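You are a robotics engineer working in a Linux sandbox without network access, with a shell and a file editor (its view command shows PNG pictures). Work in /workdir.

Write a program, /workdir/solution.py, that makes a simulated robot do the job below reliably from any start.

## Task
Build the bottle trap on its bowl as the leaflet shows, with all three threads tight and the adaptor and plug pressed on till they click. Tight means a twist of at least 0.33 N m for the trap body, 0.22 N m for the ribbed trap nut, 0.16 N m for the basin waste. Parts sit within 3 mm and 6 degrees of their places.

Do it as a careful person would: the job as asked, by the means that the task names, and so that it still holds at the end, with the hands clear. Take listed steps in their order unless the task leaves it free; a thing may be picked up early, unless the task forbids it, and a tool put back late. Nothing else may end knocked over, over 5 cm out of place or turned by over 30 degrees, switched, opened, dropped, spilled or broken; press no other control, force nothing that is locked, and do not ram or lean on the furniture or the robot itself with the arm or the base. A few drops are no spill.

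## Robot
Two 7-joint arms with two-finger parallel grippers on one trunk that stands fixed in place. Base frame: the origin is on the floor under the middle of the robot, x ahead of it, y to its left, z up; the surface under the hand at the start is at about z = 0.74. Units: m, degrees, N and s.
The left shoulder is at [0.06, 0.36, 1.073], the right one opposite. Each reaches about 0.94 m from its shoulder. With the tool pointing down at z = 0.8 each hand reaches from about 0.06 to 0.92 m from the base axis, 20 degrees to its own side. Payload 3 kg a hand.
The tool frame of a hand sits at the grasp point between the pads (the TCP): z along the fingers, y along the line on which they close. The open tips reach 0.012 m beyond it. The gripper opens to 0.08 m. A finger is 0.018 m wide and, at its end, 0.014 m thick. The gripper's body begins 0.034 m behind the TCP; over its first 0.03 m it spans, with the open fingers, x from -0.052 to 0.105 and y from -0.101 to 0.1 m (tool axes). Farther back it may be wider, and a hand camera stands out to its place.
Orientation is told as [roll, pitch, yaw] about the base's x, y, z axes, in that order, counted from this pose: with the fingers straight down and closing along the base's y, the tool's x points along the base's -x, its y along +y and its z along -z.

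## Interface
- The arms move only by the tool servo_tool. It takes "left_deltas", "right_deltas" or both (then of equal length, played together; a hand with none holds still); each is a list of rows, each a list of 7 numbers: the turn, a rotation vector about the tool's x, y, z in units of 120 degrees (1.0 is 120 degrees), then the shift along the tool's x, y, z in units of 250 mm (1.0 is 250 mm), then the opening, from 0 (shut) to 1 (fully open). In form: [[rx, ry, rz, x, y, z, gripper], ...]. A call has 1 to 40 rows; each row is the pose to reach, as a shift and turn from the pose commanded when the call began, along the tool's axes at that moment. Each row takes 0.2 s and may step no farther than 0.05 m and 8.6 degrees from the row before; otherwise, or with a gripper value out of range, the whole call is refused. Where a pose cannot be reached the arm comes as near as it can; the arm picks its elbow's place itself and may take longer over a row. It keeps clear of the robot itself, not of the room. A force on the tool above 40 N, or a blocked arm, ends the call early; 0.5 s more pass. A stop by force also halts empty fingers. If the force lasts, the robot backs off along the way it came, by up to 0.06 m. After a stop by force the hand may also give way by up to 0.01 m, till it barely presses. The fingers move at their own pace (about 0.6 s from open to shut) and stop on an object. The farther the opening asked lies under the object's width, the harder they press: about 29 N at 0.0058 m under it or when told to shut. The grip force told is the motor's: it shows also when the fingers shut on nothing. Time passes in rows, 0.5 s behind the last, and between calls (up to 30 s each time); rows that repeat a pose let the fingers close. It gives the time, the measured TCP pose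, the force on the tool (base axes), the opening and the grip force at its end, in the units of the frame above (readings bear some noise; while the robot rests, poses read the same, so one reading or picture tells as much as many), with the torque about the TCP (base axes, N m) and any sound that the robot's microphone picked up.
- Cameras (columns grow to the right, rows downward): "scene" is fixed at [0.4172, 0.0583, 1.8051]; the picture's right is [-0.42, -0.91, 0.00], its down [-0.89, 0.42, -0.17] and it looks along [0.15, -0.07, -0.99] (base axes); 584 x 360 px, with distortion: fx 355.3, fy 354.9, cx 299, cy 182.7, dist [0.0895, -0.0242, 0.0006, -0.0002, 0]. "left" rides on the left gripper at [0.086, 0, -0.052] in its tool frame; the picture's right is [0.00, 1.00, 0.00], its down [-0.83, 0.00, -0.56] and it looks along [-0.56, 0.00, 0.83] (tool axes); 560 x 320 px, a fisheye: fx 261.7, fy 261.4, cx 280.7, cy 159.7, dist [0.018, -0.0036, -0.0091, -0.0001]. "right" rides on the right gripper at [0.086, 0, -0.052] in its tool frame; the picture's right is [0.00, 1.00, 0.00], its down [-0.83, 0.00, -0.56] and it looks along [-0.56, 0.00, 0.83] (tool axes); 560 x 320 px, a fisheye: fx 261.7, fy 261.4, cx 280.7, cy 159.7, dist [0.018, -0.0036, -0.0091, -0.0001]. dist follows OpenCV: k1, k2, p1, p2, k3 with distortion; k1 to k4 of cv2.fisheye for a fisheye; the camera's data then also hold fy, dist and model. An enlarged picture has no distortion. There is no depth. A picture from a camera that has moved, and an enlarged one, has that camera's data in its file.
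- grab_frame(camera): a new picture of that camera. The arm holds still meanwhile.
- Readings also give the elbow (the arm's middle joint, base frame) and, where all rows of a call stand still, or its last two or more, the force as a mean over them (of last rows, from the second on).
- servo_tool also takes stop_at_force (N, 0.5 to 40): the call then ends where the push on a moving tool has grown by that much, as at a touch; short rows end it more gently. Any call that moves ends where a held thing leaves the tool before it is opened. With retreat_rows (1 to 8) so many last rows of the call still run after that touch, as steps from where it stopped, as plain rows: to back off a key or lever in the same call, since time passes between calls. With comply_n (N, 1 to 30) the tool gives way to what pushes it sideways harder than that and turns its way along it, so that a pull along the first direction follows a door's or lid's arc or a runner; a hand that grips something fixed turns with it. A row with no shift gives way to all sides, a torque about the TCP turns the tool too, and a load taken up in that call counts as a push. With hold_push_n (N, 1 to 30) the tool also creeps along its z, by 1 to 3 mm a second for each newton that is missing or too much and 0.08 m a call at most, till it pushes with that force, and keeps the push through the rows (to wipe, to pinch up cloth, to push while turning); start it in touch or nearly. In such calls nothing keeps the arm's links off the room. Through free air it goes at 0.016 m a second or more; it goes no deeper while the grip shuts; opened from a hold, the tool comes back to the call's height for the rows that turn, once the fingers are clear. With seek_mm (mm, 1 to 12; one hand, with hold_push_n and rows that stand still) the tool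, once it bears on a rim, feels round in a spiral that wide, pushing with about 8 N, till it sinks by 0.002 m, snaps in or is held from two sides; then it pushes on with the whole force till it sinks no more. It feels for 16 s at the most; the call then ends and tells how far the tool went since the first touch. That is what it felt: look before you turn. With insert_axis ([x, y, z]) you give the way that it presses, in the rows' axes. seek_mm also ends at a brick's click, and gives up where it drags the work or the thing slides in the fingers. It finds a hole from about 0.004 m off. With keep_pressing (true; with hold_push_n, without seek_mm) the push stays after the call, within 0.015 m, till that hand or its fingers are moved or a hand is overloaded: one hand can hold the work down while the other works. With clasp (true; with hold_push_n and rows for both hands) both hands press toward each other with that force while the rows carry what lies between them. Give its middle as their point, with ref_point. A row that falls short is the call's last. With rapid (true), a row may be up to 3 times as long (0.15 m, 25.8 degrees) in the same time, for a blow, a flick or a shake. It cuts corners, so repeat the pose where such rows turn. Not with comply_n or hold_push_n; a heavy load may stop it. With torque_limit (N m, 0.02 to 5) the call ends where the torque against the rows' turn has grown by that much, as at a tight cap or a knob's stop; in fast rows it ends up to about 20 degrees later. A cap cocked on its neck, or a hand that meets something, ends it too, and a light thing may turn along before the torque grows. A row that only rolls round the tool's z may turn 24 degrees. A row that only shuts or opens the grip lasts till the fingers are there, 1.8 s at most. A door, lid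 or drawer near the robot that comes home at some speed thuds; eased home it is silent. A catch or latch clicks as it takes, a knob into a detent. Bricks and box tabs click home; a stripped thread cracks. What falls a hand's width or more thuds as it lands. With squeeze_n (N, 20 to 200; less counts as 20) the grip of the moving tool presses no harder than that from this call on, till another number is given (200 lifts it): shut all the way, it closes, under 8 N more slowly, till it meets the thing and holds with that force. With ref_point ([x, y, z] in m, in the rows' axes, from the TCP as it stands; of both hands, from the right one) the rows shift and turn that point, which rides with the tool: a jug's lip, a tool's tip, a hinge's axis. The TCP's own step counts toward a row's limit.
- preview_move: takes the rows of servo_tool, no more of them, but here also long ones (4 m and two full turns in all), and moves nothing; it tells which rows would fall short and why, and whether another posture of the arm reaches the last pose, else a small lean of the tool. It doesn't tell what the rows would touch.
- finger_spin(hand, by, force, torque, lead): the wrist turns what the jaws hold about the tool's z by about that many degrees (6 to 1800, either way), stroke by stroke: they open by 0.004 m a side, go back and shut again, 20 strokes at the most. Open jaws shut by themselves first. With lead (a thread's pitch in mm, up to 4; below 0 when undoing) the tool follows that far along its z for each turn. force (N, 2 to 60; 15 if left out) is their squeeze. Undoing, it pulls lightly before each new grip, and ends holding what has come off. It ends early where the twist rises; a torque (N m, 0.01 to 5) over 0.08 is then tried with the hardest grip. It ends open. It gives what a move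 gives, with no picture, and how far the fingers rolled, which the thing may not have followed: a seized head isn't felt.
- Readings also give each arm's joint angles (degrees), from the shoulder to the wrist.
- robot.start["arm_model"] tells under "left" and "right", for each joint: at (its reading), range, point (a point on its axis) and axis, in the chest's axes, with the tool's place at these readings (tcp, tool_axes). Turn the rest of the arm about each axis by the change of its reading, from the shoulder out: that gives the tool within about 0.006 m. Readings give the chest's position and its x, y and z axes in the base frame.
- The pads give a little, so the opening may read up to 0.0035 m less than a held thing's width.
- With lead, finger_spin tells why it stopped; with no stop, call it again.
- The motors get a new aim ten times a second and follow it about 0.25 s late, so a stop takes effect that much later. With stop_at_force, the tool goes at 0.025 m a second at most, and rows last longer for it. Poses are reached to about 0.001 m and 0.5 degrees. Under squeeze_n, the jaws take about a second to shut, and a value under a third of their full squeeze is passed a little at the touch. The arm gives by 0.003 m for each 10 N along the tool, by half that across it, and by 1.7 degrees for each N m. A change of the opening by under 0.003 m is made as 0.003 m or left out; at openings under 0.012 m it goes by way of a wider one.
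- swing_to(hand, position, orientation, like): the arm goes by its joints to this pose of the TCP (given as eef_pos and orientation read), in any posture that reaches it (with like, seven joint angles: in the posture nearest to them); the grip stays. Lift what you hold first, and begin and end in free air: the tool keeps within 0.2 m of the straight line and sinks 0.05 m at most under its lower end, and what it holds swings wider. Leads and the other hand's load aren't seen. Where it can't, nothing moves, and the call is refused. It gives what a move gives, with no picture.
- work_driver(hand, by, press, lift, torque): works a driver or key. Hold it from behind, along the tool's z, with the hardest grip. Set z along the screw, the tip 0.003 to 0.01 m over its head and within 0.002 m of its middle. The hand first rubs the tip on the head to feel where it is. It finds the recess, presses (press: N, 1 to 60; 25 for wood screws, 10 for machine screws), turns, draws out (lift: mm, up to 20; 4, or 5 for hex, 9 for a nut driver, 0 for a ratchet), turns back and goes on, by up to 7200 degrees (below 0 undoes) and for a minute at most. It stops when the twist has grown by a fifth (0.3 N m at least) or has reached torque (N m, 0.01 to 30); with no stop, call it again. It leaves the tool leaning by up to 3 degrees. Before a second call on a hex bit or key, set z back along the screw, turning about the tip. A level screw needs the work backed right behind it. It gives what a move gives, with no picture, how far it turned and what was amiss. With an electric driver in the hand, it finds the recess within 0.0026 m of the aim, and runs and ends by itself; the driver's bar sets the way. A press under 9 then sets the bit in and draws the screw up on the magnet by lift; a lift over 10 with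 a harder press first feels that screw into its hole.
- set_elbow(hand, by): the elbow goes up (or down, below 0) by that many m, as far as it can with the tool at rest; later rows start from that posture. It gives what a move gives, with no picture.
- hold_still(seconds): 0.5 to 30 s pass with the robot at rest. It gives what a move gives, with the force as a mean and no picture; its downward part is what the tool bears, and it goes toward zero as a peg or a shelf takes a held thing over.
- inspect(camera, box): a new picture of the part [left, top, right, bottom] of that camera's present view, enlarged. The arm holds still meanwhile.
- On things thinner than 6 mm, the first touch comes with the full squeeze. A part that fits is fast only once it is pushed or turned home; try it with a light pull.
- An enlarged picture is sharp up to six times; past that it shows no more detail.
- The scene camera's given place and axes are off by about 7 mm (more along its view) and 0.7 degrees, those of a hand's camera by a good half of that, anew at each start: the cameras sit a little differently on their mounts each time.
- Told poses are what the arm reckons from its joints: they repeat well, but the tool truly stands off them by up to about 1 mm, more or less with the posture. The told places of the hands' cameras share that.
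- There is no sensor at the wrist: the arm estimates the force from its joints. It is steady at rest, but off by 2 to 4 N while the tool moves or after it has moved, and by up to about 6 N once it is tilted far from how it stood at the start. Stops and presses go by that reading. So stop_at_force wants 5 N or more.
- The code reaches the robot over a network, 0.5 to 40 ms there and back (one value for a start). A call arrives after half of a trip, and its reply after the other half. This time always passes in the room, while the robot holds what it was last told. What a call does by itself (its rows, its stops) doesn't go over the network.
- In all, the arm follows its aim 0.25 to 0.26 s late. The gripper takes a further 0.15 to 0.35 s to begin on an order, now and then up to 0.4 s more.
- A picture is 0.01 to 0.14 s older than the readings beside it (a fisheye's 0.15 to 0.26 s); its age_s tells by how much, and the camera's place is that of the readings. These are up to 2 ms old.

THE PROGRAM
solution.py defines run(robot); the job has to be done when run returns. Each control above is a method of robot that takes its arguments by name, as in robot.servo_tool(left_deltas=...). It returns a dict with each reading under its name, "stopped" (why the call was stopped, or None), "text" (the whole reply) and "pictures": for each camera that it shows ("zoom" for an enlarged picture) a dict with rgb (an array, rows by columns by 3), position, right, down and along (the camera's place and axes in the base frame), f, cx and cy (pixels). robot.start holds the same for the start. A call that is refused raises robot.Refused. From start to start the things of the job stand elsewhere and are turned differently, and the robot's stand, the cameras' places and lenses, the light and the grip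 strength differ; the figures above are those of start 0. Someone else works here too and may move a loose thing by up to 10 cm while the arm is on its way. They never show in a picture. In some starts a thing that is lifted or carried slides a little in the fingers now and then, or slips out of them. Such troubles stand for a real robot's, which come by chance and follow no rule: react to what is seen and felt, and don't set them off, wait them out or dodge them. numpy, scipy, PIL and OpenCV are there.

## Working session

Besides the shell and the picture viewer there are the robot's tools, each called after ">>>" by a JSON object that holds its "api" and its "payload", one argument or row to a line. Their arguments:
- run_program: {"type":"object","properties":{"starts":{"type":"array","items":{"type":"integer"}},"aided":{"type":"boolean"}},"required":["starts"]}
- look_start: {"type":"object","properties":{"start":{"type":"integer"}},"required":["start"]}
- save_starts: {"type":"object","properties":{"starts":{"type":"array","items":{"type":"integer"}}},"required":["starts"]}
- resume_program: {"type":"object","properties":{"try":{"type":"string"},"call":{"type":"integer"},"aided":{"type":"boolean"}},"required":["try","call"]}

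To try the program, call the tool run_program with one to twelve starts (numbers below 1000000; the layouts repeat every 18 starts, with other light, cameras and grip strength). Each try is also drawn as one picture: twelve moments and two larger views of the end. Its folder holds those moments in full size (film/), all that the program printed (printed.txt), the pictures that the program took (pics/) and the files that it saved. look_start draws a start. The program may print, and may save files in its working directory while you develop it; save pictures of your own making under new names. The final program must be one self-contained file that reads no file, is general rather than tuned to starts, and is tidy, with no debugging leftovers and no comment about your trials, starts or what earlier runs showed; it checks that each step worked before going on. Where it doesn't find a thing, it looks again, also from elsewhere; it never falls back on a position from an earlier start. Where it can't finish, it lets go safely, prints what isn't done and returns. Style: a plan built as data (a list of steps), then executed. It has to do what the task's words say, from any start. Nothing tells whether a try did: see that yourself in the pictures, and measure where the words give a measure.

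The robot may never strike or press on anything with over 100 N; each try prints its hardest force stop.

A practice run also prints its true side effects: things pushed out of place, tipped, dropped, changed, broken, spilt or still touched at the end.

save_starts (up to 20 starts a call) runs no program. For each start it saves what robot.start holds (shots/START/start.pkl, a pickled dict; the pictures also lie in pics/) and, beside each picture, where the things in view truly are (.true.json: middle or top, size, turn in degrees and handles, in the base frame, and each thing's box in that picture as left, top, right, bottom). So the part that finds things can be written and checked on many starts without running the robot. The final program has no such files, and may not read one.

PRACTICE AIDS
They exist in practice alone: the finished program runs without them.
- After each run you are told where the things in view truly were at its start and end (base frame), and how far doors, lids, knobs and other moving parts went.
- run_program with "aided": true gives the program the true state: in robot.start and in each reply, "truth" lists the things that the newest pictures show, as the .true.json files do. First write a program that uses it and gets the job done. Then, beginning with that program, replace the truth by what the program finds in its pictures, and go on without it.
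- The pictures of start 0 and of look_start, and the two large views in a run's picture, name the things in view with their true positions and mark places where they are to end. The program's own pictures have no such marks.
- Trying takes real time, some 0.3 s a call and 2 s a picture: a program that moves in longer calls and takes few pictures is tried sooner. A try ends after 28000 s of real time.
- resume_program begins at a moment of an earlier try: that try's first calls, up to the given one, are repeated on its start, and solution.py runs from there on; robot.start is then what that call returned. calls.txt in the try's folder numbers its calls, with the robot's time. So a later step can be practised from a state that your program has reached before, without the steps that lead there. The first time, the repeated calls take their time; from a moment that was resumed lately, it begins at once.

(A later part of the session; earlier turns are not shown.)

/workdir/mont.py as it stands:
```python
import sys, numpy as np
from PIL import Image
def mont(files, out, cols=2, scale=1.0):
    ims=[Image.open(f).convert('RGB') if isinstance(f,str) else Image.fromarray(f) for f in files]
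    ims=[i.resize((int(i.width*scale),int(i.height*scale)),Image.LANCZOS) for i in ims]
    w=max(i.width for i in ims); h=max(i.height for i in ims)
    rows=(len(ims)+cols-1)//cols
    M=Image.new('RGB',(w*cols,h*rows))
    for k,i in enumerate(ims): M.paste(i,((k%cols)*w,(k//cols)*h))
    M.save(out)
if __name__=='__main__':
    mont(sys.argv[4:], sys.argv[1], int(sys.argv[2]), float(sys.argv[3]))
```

View /workdir/view/a.png

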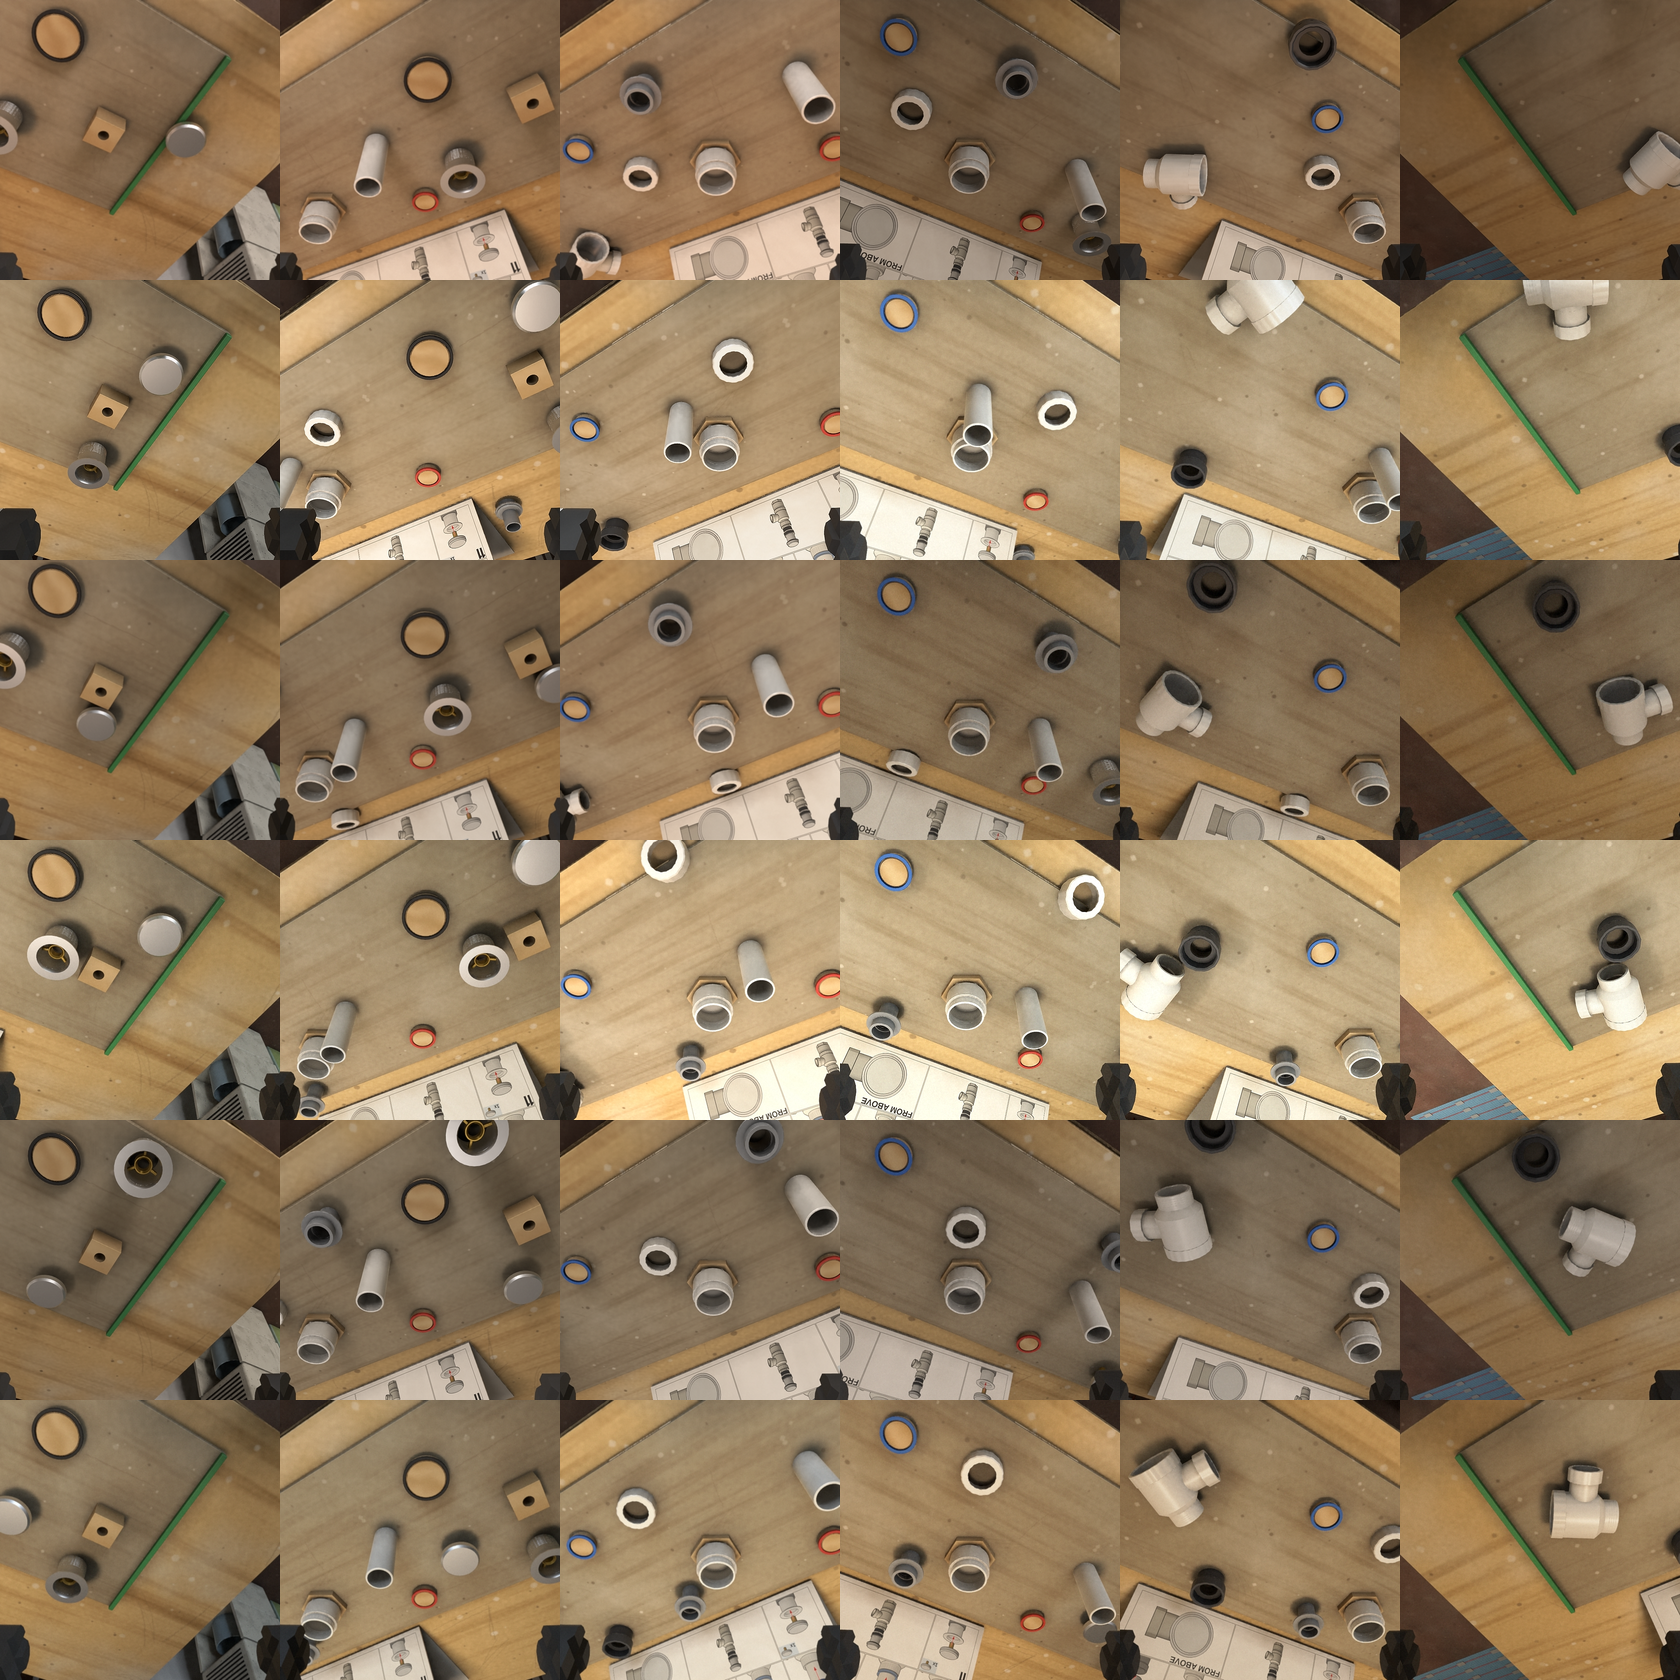

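```bash
cd /workdir; ls; cat base1.py
```

```text
base0.py
base1.py
dev
last.sh
m1.py
mont.py
pics
runs
shots
solution.py
src
start0
view
import time, pickle
import numpy as np
from scipy.spatial.transform import Rotation as Rot
np.set_printoptions(suppress=True, linewidth=200)
VERB = False
R0 = np.diag([-1.0, 1.0, -1.0])
def rpy(o): return Rot.from_euler('xyz', o, degrees=True).as_matrix() @ R0
def to_rpy(R): return Rot.from_matrix(R @ R0).as_euler('xyz', degrees=True)
def extra(r):
    t = ' | '.join(l for l in r['text'].split('\n') if not l.startswith(('left_','right_','clock','chest','left joints','right joints')))
    return t.replace("the force on the tool changed by as much as was asked; the commanded pose now lies on the row's line, as far along as the tool got", 'TOUCH')
class Arm:
    def __init__(s, robot, side):
        s.robot, s.side = robot, side
        s.take(robot.start); s.sync(); s.grip = min(1.0, s.width/0.08)
        if robot.start[side+'_gripper_force'] > 3: s.grip = 0
    def take(s, r):
        s.r = r
        s.p = np.array(r[s.side+'_eef_pos']); s.R = rpy(r[s.side+'_orientation']); s.width = r[s.side+'_width']
        s.F = np.array(r[s.side+'_contact_force']); s.q = np.array(r[s.side+'_joint angles'])
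    def sync(s): s.cp, s.cR = s.p.copy(), s.R.copy()
    def log(s, tag, r, p=None):
        s.take(r)
        print(f"{tag} {s.side[0]} {np.round(s.p,4)} w{s.width} g{r[s.side+'_gripper_force']} F{s.F} {extra(r)[-130:]}" if not VERB else f"{tag} {s.side[0]} {np.round(s.p,4)} {r[s.side+'_orientation']} w{s.width} g{r[s.side+'_gripper_force']} F{s.F} T{r[s.side+'_torque']} t{r['clock']} {extra(r)}")
    def rows(s, p, R, grip, step=0.04, ang=8.0, hold=0):
        d = s.cR.T @ (np.array(p) - s.cp); w = Rot.from_matrix(s.cR.T @ R).as_rotvec(degrees=True)
        n = max(1, int(np.ceil(max(np.linalg.norm(d)/step, np.linalg.norm(w)/ang))))
        rows = [[*(w*k/n/120), *(d*k/n/0.25), grip] for k in range(1, n+1)]
        return [[float(x) for x in r] for r in rows + [rows[-1]]*hold]
    def move(s, p=None, R=None, w=None, step=0.04, ang=8.0, hold=0, tag='mv', **kw):
        p = s.cp if p is None else np.array(p, float); R = s.cR if R is None else R
        if w is not None: s.grip = w/0.08
        rows = s.rows(p, R, s.grip, step, ang, hold)
        if len(rows) > 40:
            a = Rot.from_matrix(s.cR.T @ R).as_rotvec()
            s.move((s.cp+p)/2, s.cR @ Rot.from_rotvec(a/2).as_matrix(), None, step, ang, **kw)
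            return s.move(p, R, None, step, ang, hold, **kw)
        r = s.robot.servo_tool(**{s.side+'_deltas': rows}, **kw)
        s.log(tag, r, p)
        if "on the row's line" in r['text']:
            d = p - s.cp; s.cp = s.cp + d * ((s.p - s.cp) @ d) / (d @ d)
        elif 'now the measured' in r['text'] or r['stopped'] or kw.get('hold_push_n') or kw.get('comply_n'): s.sync()
        else: s.cp, s.cR = p.copy(), R.copy()
        return r
    def spin(s, **kw):
        r = s.robot.finger_spin(hand=s.side, **kw); s.log('spin', r); s.grip = min(1, s.width/0.08); s.sync(); return r
CAM_P = np.array([0.086, 0, -0.052]); CAM_A = np.array([-0.5630, 0, 0.8265])
def view_pose(target, dist, R):
    return np.array(target) - R @ (CAM_P + CAM_A*dist)
def shot(A, c, rad=0.045):
    Q = A.R.T @ (np.array(c) - A.p) - CAM_P
    X = np.array([Q[1], Q @ [-0.8265,0,-0.563], Q @ CAM_A]); th = np.arctan2(np.hypot(X[0],X[1]), X[2])
    uv = X[:2]/max(1e-9,np.hypot(X[0],X[1]))*th*261.7 + [280.7,159.7]
    h = min(158, max(47, 261.7*rad/np.linalg.norm(Q))); uv = np.clip(uv, h, [560-h, 320-h])
    return A.robot.inspect(camera=A.side, box=[int(uv[0]-h), int(uv[1]-h), int(uv[0]+h), int(uv[1]+h)])
def truth(r, *names):
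    for t in r.get('truth', []):
        if t['name'] in names: print('   TRUE', t['name'], t['centre'], 'yaw', t['yaw'], 'tilt', t['tilt'], t['foot_top_z'])
D = rpy([0,0,0])
BOWL = np.array([0.683, 0, 0])
def at(xy, z): return np.array([xy[0], xy[1], z])
def variant():
    k = int(open('/workdir/dev/counter').read()); open('/workdir/dev/counter','w').write(str(k+1)); print('VARIANT', k); return k
def find(r, name):
    for t in r.get('truth', []):
        if t['name'] == name: return t
def Rx(a): return Rot.from_euler('x', a, degrees=True).as_matrix()
def Ry(a): return Rot.from_euler('y', a, degrees=True).as_matrix()
def Rz(a): return Rot.from_euler('z', a, degrees=True).as_matrix()
def path(A, poses, tag='path', **kw):
    rows = []
    for p, R, w in poses:
        d = A.cR.T @ (np.array(p) - A.cp); v = Rot.from_matrix(A.cR.T @ R).as_rotvec(degrees=True)
        rows.append([float(x) for x in (*(v/120), *(d/.25), w/.08)])
    r = A.robot.servo_tool(**{A.side+'_deltas': rows}, **kw); A.log(tag, r, poses[-1][0]); A.grip = poses[-1][2]/.08
    if r['stopped']: A.sync()
    else: A.cp, A.cR = np.array(poses[-1][0]), poses[-1][1]
    return r
```

```bash
cd /workdir; cat dev/kin.py; cat dev/geo0.py; cat dev/data.py; cat solution.py | tail -90; ls dev runs
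```

```text
import numpy as np
from scipy.spatial.transform import Rotation as Rot
def skew(v): return np.cross(np.eye(3), v)
class Kinematics:
    def __init__(self, model, chest):
        self.zero = np.radians(model['at']); self.lo, self.hi = np.radians(model['range']).T
        self.point = np.array(model['point']) + chest; self.axis = np.array(model['axis'], float)
        self.axis /= np.linalg.norm(self.axis, axis=1)[:, None]
        self.tcp = np.array(model['tcp']) + chest; self.tool = np.array(model['tool_axes']).T
        self.K = np.array([skew(a) for a in self.axis])
    def forward(self, q):
        d = q - self.zero; R = np.tile(np.eye(3), (len(q), 1, 1)); t = np.zeros((len(q), 3)); P = []; A = []
        for j in range(7):
            P.append(t + R @ self.point[j]); A.append(R @ self.axis[j]); K = self.K[j]
            R = R @ (np.eye(3) + np.sin(d[:, j, None, None])*K + (1-np.cos(d[:, j, None, None]))*(K@K))
            t = P[-1] - R @ self.point[j]
        return t + R @ self.tcp, R @ self.tool, np.stack(P, 1), np.stack(A, 1)
    def solve(self, p, R, q, rounds=40):
        q = q.copy()
        for k in range(rounds):
            tp, tR, P, A = self.forward(q)
            e = np.c_[p - tp, .3*Rot.from_matrix(R @ tR.transpose(0, 2, 1)).as_rotvec()]
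            J = np.concatenate([np.cross(A, tp[:, None] - P), .3*A], 2)
            edge = np.maximum(self.lo + .3 - q, 0) - np.maximum(q - self.hi + .3, 0)
            wish = .5*edge; wish[:, 2] -= .3*q[:, 2]
            if k > rounds - 6: wish *= 0
            G = J.transpose(0, 2, 1) @ J + 2e-4*np.eye(6)
            dq = wish + (J @ np.linalg.solve(G, (e - (wish[:, None] @ J)[:, 0])[..., None]))[..., 0]
            q = np.clip(q + dq/np.maximum(1, np.abs(dq).max(1, keepdims=True)/.4), self.lo, self.hi)
        return q, np.linalg.norm(e, axis=1)
import numpy as np, cv2, pickle, sys
from scipy.ndimage import map_coordinates
from scipy.spatial.transform import Rotation as Rot
from scipy.optimize import least_squares
sys.path.insert(0,'/workdir')
from mont import mont
class Lathe:
    def __init__(s, prof, origin=(0,0,0), R=np.eye(3)):
        s.prof=np.array(prof,float)/1000; s.o=np.array(origin,float)/1000; s.R=R
        s.res=1e-4
        g=np.zeros((1000,400),np.uint8)
        cv2.fillPoly(g,[np.round((s.prof/s.res+[0,20])*16).astype(np.int32)],1,shift=4)
        g=np.hstack([g[:,::-1],g]); s.grid=(cv2.distanceTransform(g,cv2.DIST_L2,3)[:,400:]>2.5)
    def inside(s,P):
        Q=(P-s.o)@s.R
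        r=np.minimum((np.hypot(Q[...,0],Q[...,1])/s.res).astype(int),399); z=np.clip((Q[...,2]/s.res+20).astype(int),0,999)
        return s.grid[z,r]
    def edges(s,eye,n=72):
        e=(eye-s.o)@s.R; P=[];T=[];I=[]
        a=np.arange(n)*2*np.pi/n
        for k,(r,z) in enumerate(s.prof):
            if r>0:
                P.append(np.c_[r*np.cos(a),r*np.sin(a),np.full(n,z)]);T.append(np.c_[-np.sin(a),np.cos(a),0*a]); I+= [(k,k,0,x) for x in a]
            k2=(k+1)%len(s.prof); r2,z2=s.prof[k2]
            if z2-z>0.002 and r>0:
                c=(r+(e[2]-z)*(r2-r)/(z2-z))/np.hypot(e[0],e[1])
                if abs(c)<1:
                    for sg in (-1,1):
                        b=np.arctan2(e[1],e[0])+sg*np.arccos(c); m=int((z2-z)/0.002); t=(np.arange(m)+.5)/m
                        A=np.array([r*np.cos(b),r*np.sin(b),z]);B=np.array([r2*np.cos(b),r2*np.sin(b),z2])
                        P.append(A+t[:,None]*(B-A));T.append(np.tile((B-A)/np.linalg.norm(B-A),(m,1))); I+=[(k,k2,x,b) for x in t]
        return np.vstack(P)@s.R.T+s.o,np.vstack(T)@s.R.T,np.array(I)
def visible(solids,eye):
    out=[]
    for j,so in enumerate(solids):
        P,T,I=so.edges(eye); d=eye-P; d/=np.linalg.norm(d,axis=1)[:,None]
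        Q=P[:,None]+d[:,None]*np.arange(0,0.1,0.0005)[None,:,None]
        hid=np.zeros(len(P),bool)
        for o in solids: hid|=o.inside(Q).any(1)
        out.append((P[~hid],T[~hid],np.c_[I[~hid],np.full((~hid).sum(),j)]))
    return [np.vstack(x) for x in zip(*out)]
def proj(pic,P,dx=np.zeros(6)):
    R=np.c_[pic['right'],pic['down'],pic['along']]
    pos=pic['position']+R@dx[:3]; R=R@Rot.from_rotvec(dx[3:]).as_matrix()
    Q=(P-pos)@R
    return Q[:,:2]/Q[:,2:]*pic['f']+[pic['cx'],pic['cy']]
def eye(pic,dx): return pic['position']+np.c_[pic['right'],pic['down'],pic['along']]@dx[:3]
def match(pic,uv,nr,span):
    img=cv2.GaussianBlur(pic['rgb'].astype(np.float32),(0,0),1.0)
    t=np.arange(-span-1,span+1.01,0.5)
    X=uv[:,None]+nr[:,None]*t[None,:,None]
    v=cv2.remap(img,X[...,0].astype(np.float32),X[...,1].astype(np.float32),cv2.INTER_LINEAR,borderMode=cv2.BORDER_REPLICATE)
    g=np.linalg.norm(v[:,2:]-v[:,:-2],axis=2); t=t[1:-1]
    pk=(g[:,1:-1]>=g[:,:-2])&(g[:,1:-1]>=g[:,2:])
    sc=np.minimum(g[:,1:-1],25)*pk*np.exp(-0.5*(t[1:-1]/span*1.5)**2)
    k=sc.argmax(1)+1; i=np.arange(len(k))
    a,b,c=g[i,k-1],g[i,k],g[i,k+1]
    off=t[k]+0.25*(a-c)/np.minimum(a-2*b+c,-1e-6)
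    return off, np.clip((b-3)/12,0,1)*(sc.max(1)>0)
def draw(pic,uv,s=1.5):
    im=cv2.resize(pic['rgb'],None,fx=s,fy=s,interpolation=cv2.INTER_CUBIC)
    for u in uv: cv2.circle(im,tuple(np.round(((u+.5)*s-.5)*8).astype(int)),9,(255,0,255),-1,cv2.LINE_AA,3)
    return im
PROF=dict(
 bowl=[(0,14),(26.5,14),(26.5,38),(24,38),(24,52),(21.6,52),(21.6,16),(0,16)],
 dip=[(11,0),(13.5,0),(13.5,33),(23,33),(23,35.5),(15.5,35.5),(15.5,48),(12.5,48),(12.5,35),(11,35)],
 cone=[(16,0),(18,0),(19.5,5),(16,5)],
 slip=[(16,0),(19.5,0),(19.5,4),(16,4)],
 seal=[(24,0),(27.5,0),(27.5,4),(24,4)],
 nut=[(20,0),(24,0),(24,20),(16,20),(16,17),(20,17)],
 adaptor=[(14,0),(21,0),(21,20),(24,20),(24,36),(20.5,36),(20.5,20),(14,20)],
 pipe=[(13,0),(15,0),(15,88),(13,88)],
 waste=[(17,0),(20,0),(20,46),(28.5,46),(28.5,48),(18.5,48),(17,44)],
 plug=[(0,0),(6,0),(6,24),(26,24),(26,31),(23.5,34),(0,34)])
FOOT=dict(bowl=[.683,0,.752],dip=[.592,-.042,.752],cone=[.573,-.15,.761],nut=[.769,-.125,.752],adaptor=[.654,-.247,.752],seal=[.573,.25,.761],pipe=[.672,.113,.752],slip=[.743,.15,.761],waste=[.753,.272,.752],plug=[.551,.383,.752])
if __name__=='__main__':
    pics=[p for p in pickle.load(open('/workdir/runs/004_start0/pics.pkl','rb')) if p[0]!='body']
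    cal={'left':np.zeros(6),'right':np.zeros(6)}; prof={k:np.array(v,float) for k,v in PROF.items()}; foot={k:np.array(v) for k,v in FOOT.items()}
    # coarse: image shift search -> camera
    for side in cal:
        obs=[]
        for n,sd,pic,_,_ in pics:
            if sd!=side: continue
            P,T,I=visible([Lathe(prof[n])],eye(pic,cal[side])-foot[n]); P=P+foot[n]
            uv=proj(pic,P); t=proj(pic,P+T*1e-4)-uv; t/=np.linalg.norm(t,axis=1)[:,None]; nr=t[:,::-1]*[1,-1]
            img=cv2.GaussianBlur(pic['rgb'].astype(np.float32),(0,0),2.5); gx=cv2.Sobel(img,-1,1,0)/8; gy=cv2.Sobel(img,-1,0,1)/8
            best=(0,)
            for du in range(-46,47,2):
                for dv in range(-46,47,2):
                    q=np.clip(np.round(uv+[du,dv]).astype(int),0,559)
                    g=np.linalg.norm(gx[q[:,1],q[:,0]]*nr[:,:1]+gy[q[:,1],q[:,0]]*nr[:,1:],axis=1); s=np.minimum(g,12).mean()
                    if s>best[0]: best=(s,du,dv)
            print(n,best); obs.append((pic,P.mean(0)[None],proj(pic,P.mean(0)[None])+best[1:]))
        cal[side]=least_squares(lambda x: np.r_[np.concatenate([(proj(a,b,x)-c).ravel() for a,b,c in obs])/3,x/([.004]*3+[.007]*3)],np.zeros(6),loss='soft_l1').x
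    for span in (9,7,5,4,3,3):
        obs=[]
        for n,sd,pic,_,_ in pics:
            P,T,I=visible([Lathe(prof[n])],eye(pic,cal[sd])-foot[n]); P=P+foot[n]
            uv=proj(pic,P,cal[sd]); t=proj(pic,P+T*1e-4,cal[sd])-uv; t/=np.linalg.norm(t,axis=1)[:,None]; nr=t[:,::-1]*[1,-1]
            off,w=match(pic,uv,nr,span); obs.append((n,sd,pic,I,uv+nr*off[:,None],nr,w))
        names=list(prof); 
        def unpack(x):
            c={'left':x[:6]/1000,'right':x[6:12]/1000}; k=12; pr={};ft={}
            for n in names:
                m=prof[n].size; pr[n]=x[k:k+m].reshape(-1,2); k+=m; ft[n]=x[k:k+3]/1000; k+=3
            return c,pr,ft,x[k:].reshape(-1,3)/1000
        x0=np.concatenate([cal['left']*1000,cal['right']*1000]+[np.r_[prof[n].ravel(),foot[n]*1000] for n in names]+[np.zeros(3*len(obs))])
        def res(x):
            c,pr,ft,sh=unpack(x); out=[]
            for j,(n,sd,pic,I,q,nr,w) in enumerate(obs):
                rz=(pr[n][I[:,0].astype(int)]*(1-I[:,2:3])+pr[n][I[:,1].astype(int)]*I[:,2:3])/1000
                P=np.c_[rz[:,0]*np.cos(I[:,3]),rz[:,0]*np.sin(I[:,3]),rz[:,1]]+ft[n]+sh[j]
                out.append(((proj(pic,P,c[sd])-q)*nr).sum(1)*w)
            for n in names:
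                p0=np.array(PROF[n],float); out.append((pr[n]-p0).ravel()*0.3); out.append((ft[n]-FOOT[n])*1000*[2,2,10])
                for k in range(len(p0)):
                    for a in (0,1):
                        if p0[k,a]==p0[k-1,a]: out.append([(pr[n][k,a]-pr[n][k-1,a])*5])
            out.append(sh.ravel()*1000*4)
            return np.concatenate(out)
        x=least_squares(res,x0,loss='soft_l1',f_scale=0.7,max_nfev=12).x
        cal,prof,foot,sh=unpack(x)
    print(cal); print(np.round(sh*1000,1).T)
    for n in names: print(n,np.round(foot[n],4),[tuple(v) for v in np.round(prof[n],1).tolist()])
    pickle.dump((cal,prof,foot),open('/workdir/dev/geo0.pkl','wb'))
    ims=[]
    for j,(n,sd,pic,_,_) in enumerate(pics):
        P,T,I=visible([Lathe(prof[n])],eye(pic,cal[sd])-foot[n]); ims.append(draw(pic,proj(pic,P+foot[n]+sh[j],cal[sd]),1)[30:530,60:500])
    mont(ims[:10],'/workdir/view/a.png',5,.9); mont(ims[10:],'/workdir/view/b.png',5,.9)
import pickle, glob, cv2, numpy as np
def load(s):
    out, T = pickle.load(open(sorted(glob.glob(f'/workdir/runs/*_start{s}/data.pkl'))[-1],'rb'))
    for o in out: o[2]['rgb'] = cv2.imdecode(o[2]['rgb'], 1)
    return out, T
STARTS = sorted({int(f.split('start')[1].split('/')[0]) for f in glob.glob('/workdir/runs/*/data.pkl')})
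BOWL = np.array([0.683, 0, 0])
def at(xy, z): return np.array([xy[0], xy[1], z])
def variant():
    k = int(open('/workdir/dev/counter').read()); open('/workdir/dev/counter','w').write(str(k+1)); print('VARIANT', k); return k
def find(r, name):
    for t in r.get('truth', []):
        if t['name'] == name: return t
def Rx(a): return Rot.from_euler('x', a, degrees=True).as_matrix()
def Ry(a): return Rot.from_euler('y', a, degrees=True).as_matrix()
def Rz(a): return Rot.from_euler('z', a, degrees=True).as_matrix()
def path(A, poses, tag='path', **kw):
    rows = []
    for p, R, w in poses:
        d = A.cR.T @ (np.array(p) - A.cp); v = Rot.from_matrix(A.cR.T @ R).as_rotvec(degrees=True)
        rows.append([float(x) for x in (*(v/120), *(d/.25), w/.08)])
    r = A.robot.servo_tool(**{A.side+'_deltas': rows}, **kw); A.log(tag, r, poses[-1][0]); A.grip = poses[-1][2]/.08
    if r['stopped']: A.sync()
    else: A.cp, A.cR = np.array(poses[-1][0]), poses[-1][1]
    return r
import numpy as np
from scipy.spatial.transform import Rotation as Rot
def skew(v): return np.cross(np.eye(3), v)
class Kinematics:
    def __init__(self, model, chest):
        self.zero = np.radians(model['at']); self.lo, self.hi = np.radians(model['range']).T
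        self.point = np.array(model['point']) + chest; self.axis = np.array(model['axis'], float)
        self.axis /= np.linalg.norm(self.axis, axis=1)[:, None]
        self.tcp = np.array(model['tcp']) + chest; self.tool = np.array(model['tool_axes']).T
        self.K = np.array([skew(a) for a in self.axis])
    def forward(self, q):
        d = q - self.zero; R = np.tile(np.eye(3), (len(q), 1, 1)); t = np.zeros((len(q), 3)); P = []; A = []
        for j in range(7):
            P.append(t + R @ self.point[j]); A.append(R @ self.axis[j]); K = self.K[j]
            R = R @ (np.eye(3) + np.sin(d[:, j, None, None])*K + (1-np.cos(d[:, j, None, None]))*(K@K))
            t = P[-1] - R @ self.point[j]
        return t + R @ self.tcp, R @ self.tool, np.stack(P, 1), np.stack(A, 1)
    def solve(self, p, R, q, rounds=40):
        q = q.copy()
        for k in range(rounds):
            tp, tR, P, A = self.forward(q)
            e = np.c_[p - tp, .3*Rot.from_matrix(R @ tR.transpose(0, 2, 1)).as_rotvec()]
            J = np.concatenate([np.cross(A, tp[:, None] - P), .3*A], 2)
            edge = np.maximum(self.lo + .3 - q, 0) - np.maximum(q - self.hi + .3, 0)
            wish = .5*edge; wish[:, 2] -= .3*q[:, 2]
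            if k > rounds - 6: wish *= 0
            G = J.transpose(0, 2, 1) @ J + 2e-4*np.eye(6)
            dq = wish + (J @ np.linalg.solve(G, (e - (wish[:, None] @ J)[:, 0])[..., None]))[..., 0]
            q = np.clip(q + dq/np.maximum(1, np.abs(dq).max(1, keepdims=True)/.4), self.lo, self.hi)
        return q, np.linalg.norm(e, axis=1)
import cv2
def swing(A, p, R):
    K = Kinematics(A.robot.start['arm_model'][A.side], np.array(A.robot.start['chest position']))
    seeds = np.radians([[0,20,0,120,q5,50,q7] for q5 in (-100,0,100) for q7 in (-150,-45,60)])
    q,e = K.solve(np.array(p), R, seeds); m = np.minimum(q-K.lo, K.hi-q).min(1) - .2*np.abs(q[:,4]); k = np.argmax(np.where(e<1e-3, m, -9))
    if e[k] > 1e-3: return False
    try: r = A.robot.swing_to(hand=A.side, position=[float(x) for x in p], orientation=[float(x) for x in to_rpy(R)], like=[float(x) for x in np.degrees(q[k])])
    except A.robot.Refused as x: print('REFUSED', np.round(p,3), x); return False
    A.take(r); A.cp, A.cR = np.array(p), R
    if np.linalg.norm(A.p-p) > .002 or r['stopped']: A.log('swing', r)
    return True
def run(robot):
    L = Arm(robot, 'left'); B = Arm(robot, 'right'); out = []; T = {t['name']: t for t in robot.start['truth']}; t0 = time.time()
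    def keep(tag, A, r):
        pic = dict(list(r['pictures'].values())[0]); pic['rgb'] = cv2.imencode('.png', pic['rgb'])[1]
        out.append((tag, A.side, pic, A.p, A.R, A.width))
        for t in r['truth']: T[t['name']] = t
    park = {'left': [.42,.47,1.15], 'right': [.42,-.5,1.15]}
    for A, y in ((L,.25),(B,-.33)):
        swing(A, [.45,y,1.15], D); keep('wide', A, robot.grab_frame(camera=A.side))
    swing(B, park['right'], D)
    b = np.array([*T['bottle trap board']['centre'][:2], .76]); bowl = b + [.035,0,.025]
    for A, sg in ((L,1),(B,-1)):
        for dy, yaws in ((.4,(30,-30)),(.2,(-30,30)),(0,(-30,))):
            for yaw in yaws:
                R = Rz(sg*yaw)@D
                if swing(A, view_pose(b+[0,sg*dy,0], .42, R), R): keep('tile', A, robot.inspect(camera=A.side, box=[175,55,385,265]))
        az = np.degrees(np.arctan2(bowl[1]-sg*.36, bowl[0]-.06))
        for yaw, pitch, d, side in ((0,-25,.19,0),(70,0,.17,.04),(-70,0,.17,-.04),(0,20,.25,0),(0,0,.17,0),(0,-10,.3,.1)):
            R = Rz(az+yaw)@Ry(pitch)@D
            if swing(A, view_pose(bowl+R[:,1]*side, d, R), R): keep('cal', A, shot(A, bowl, .05))
            else: print('no', A.side, yaw, pitch)
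        for n, t in list(T.items()):
            c = np.array(t['centre'])
            if 'board' in n or 'leaflet' in n or 'tile' in n or n == 'trap bowl' or c[2] < .7 or (c[1] > 0) != (sg > 0): continue
            az = np.degrees(np.arctan2(c[1]-sg*.36, c[0]-.06))
            for yaw in (-45, 45):
                R = Rz(az+yaw)@Ry(-8)@D
                if swing(A, view_pose(c, .21, R), R): keep(n, A, shot(A, c, .03+.5*max(t['size'])))
        swing(A, park[A.side], D)
    pickle.dump((out, T), open('data.pkl','wb')); print(len(out), time.time()-t0)
dev:
counter
data.py
geo0.pkl
geo0.py
geo1.pkl
geo1.py
geo2.py
kin.py
t_kin.py

runs:
002_start1
003_start0
004_start0
005_start0
006_start0
007_start0
008_start0
009_start0
010_start18
011_start36
012_start54
013_start0
014_start0
014_start18
014_start36
014_start54
015_start0
015_start18
016_start0
017_start0
018_start0
019_start0
020_start0
021_start0
022_start0
023_start0
024_start0
025_start109
025_start111
025_start112
025_start115
025_start116
025_start121
```

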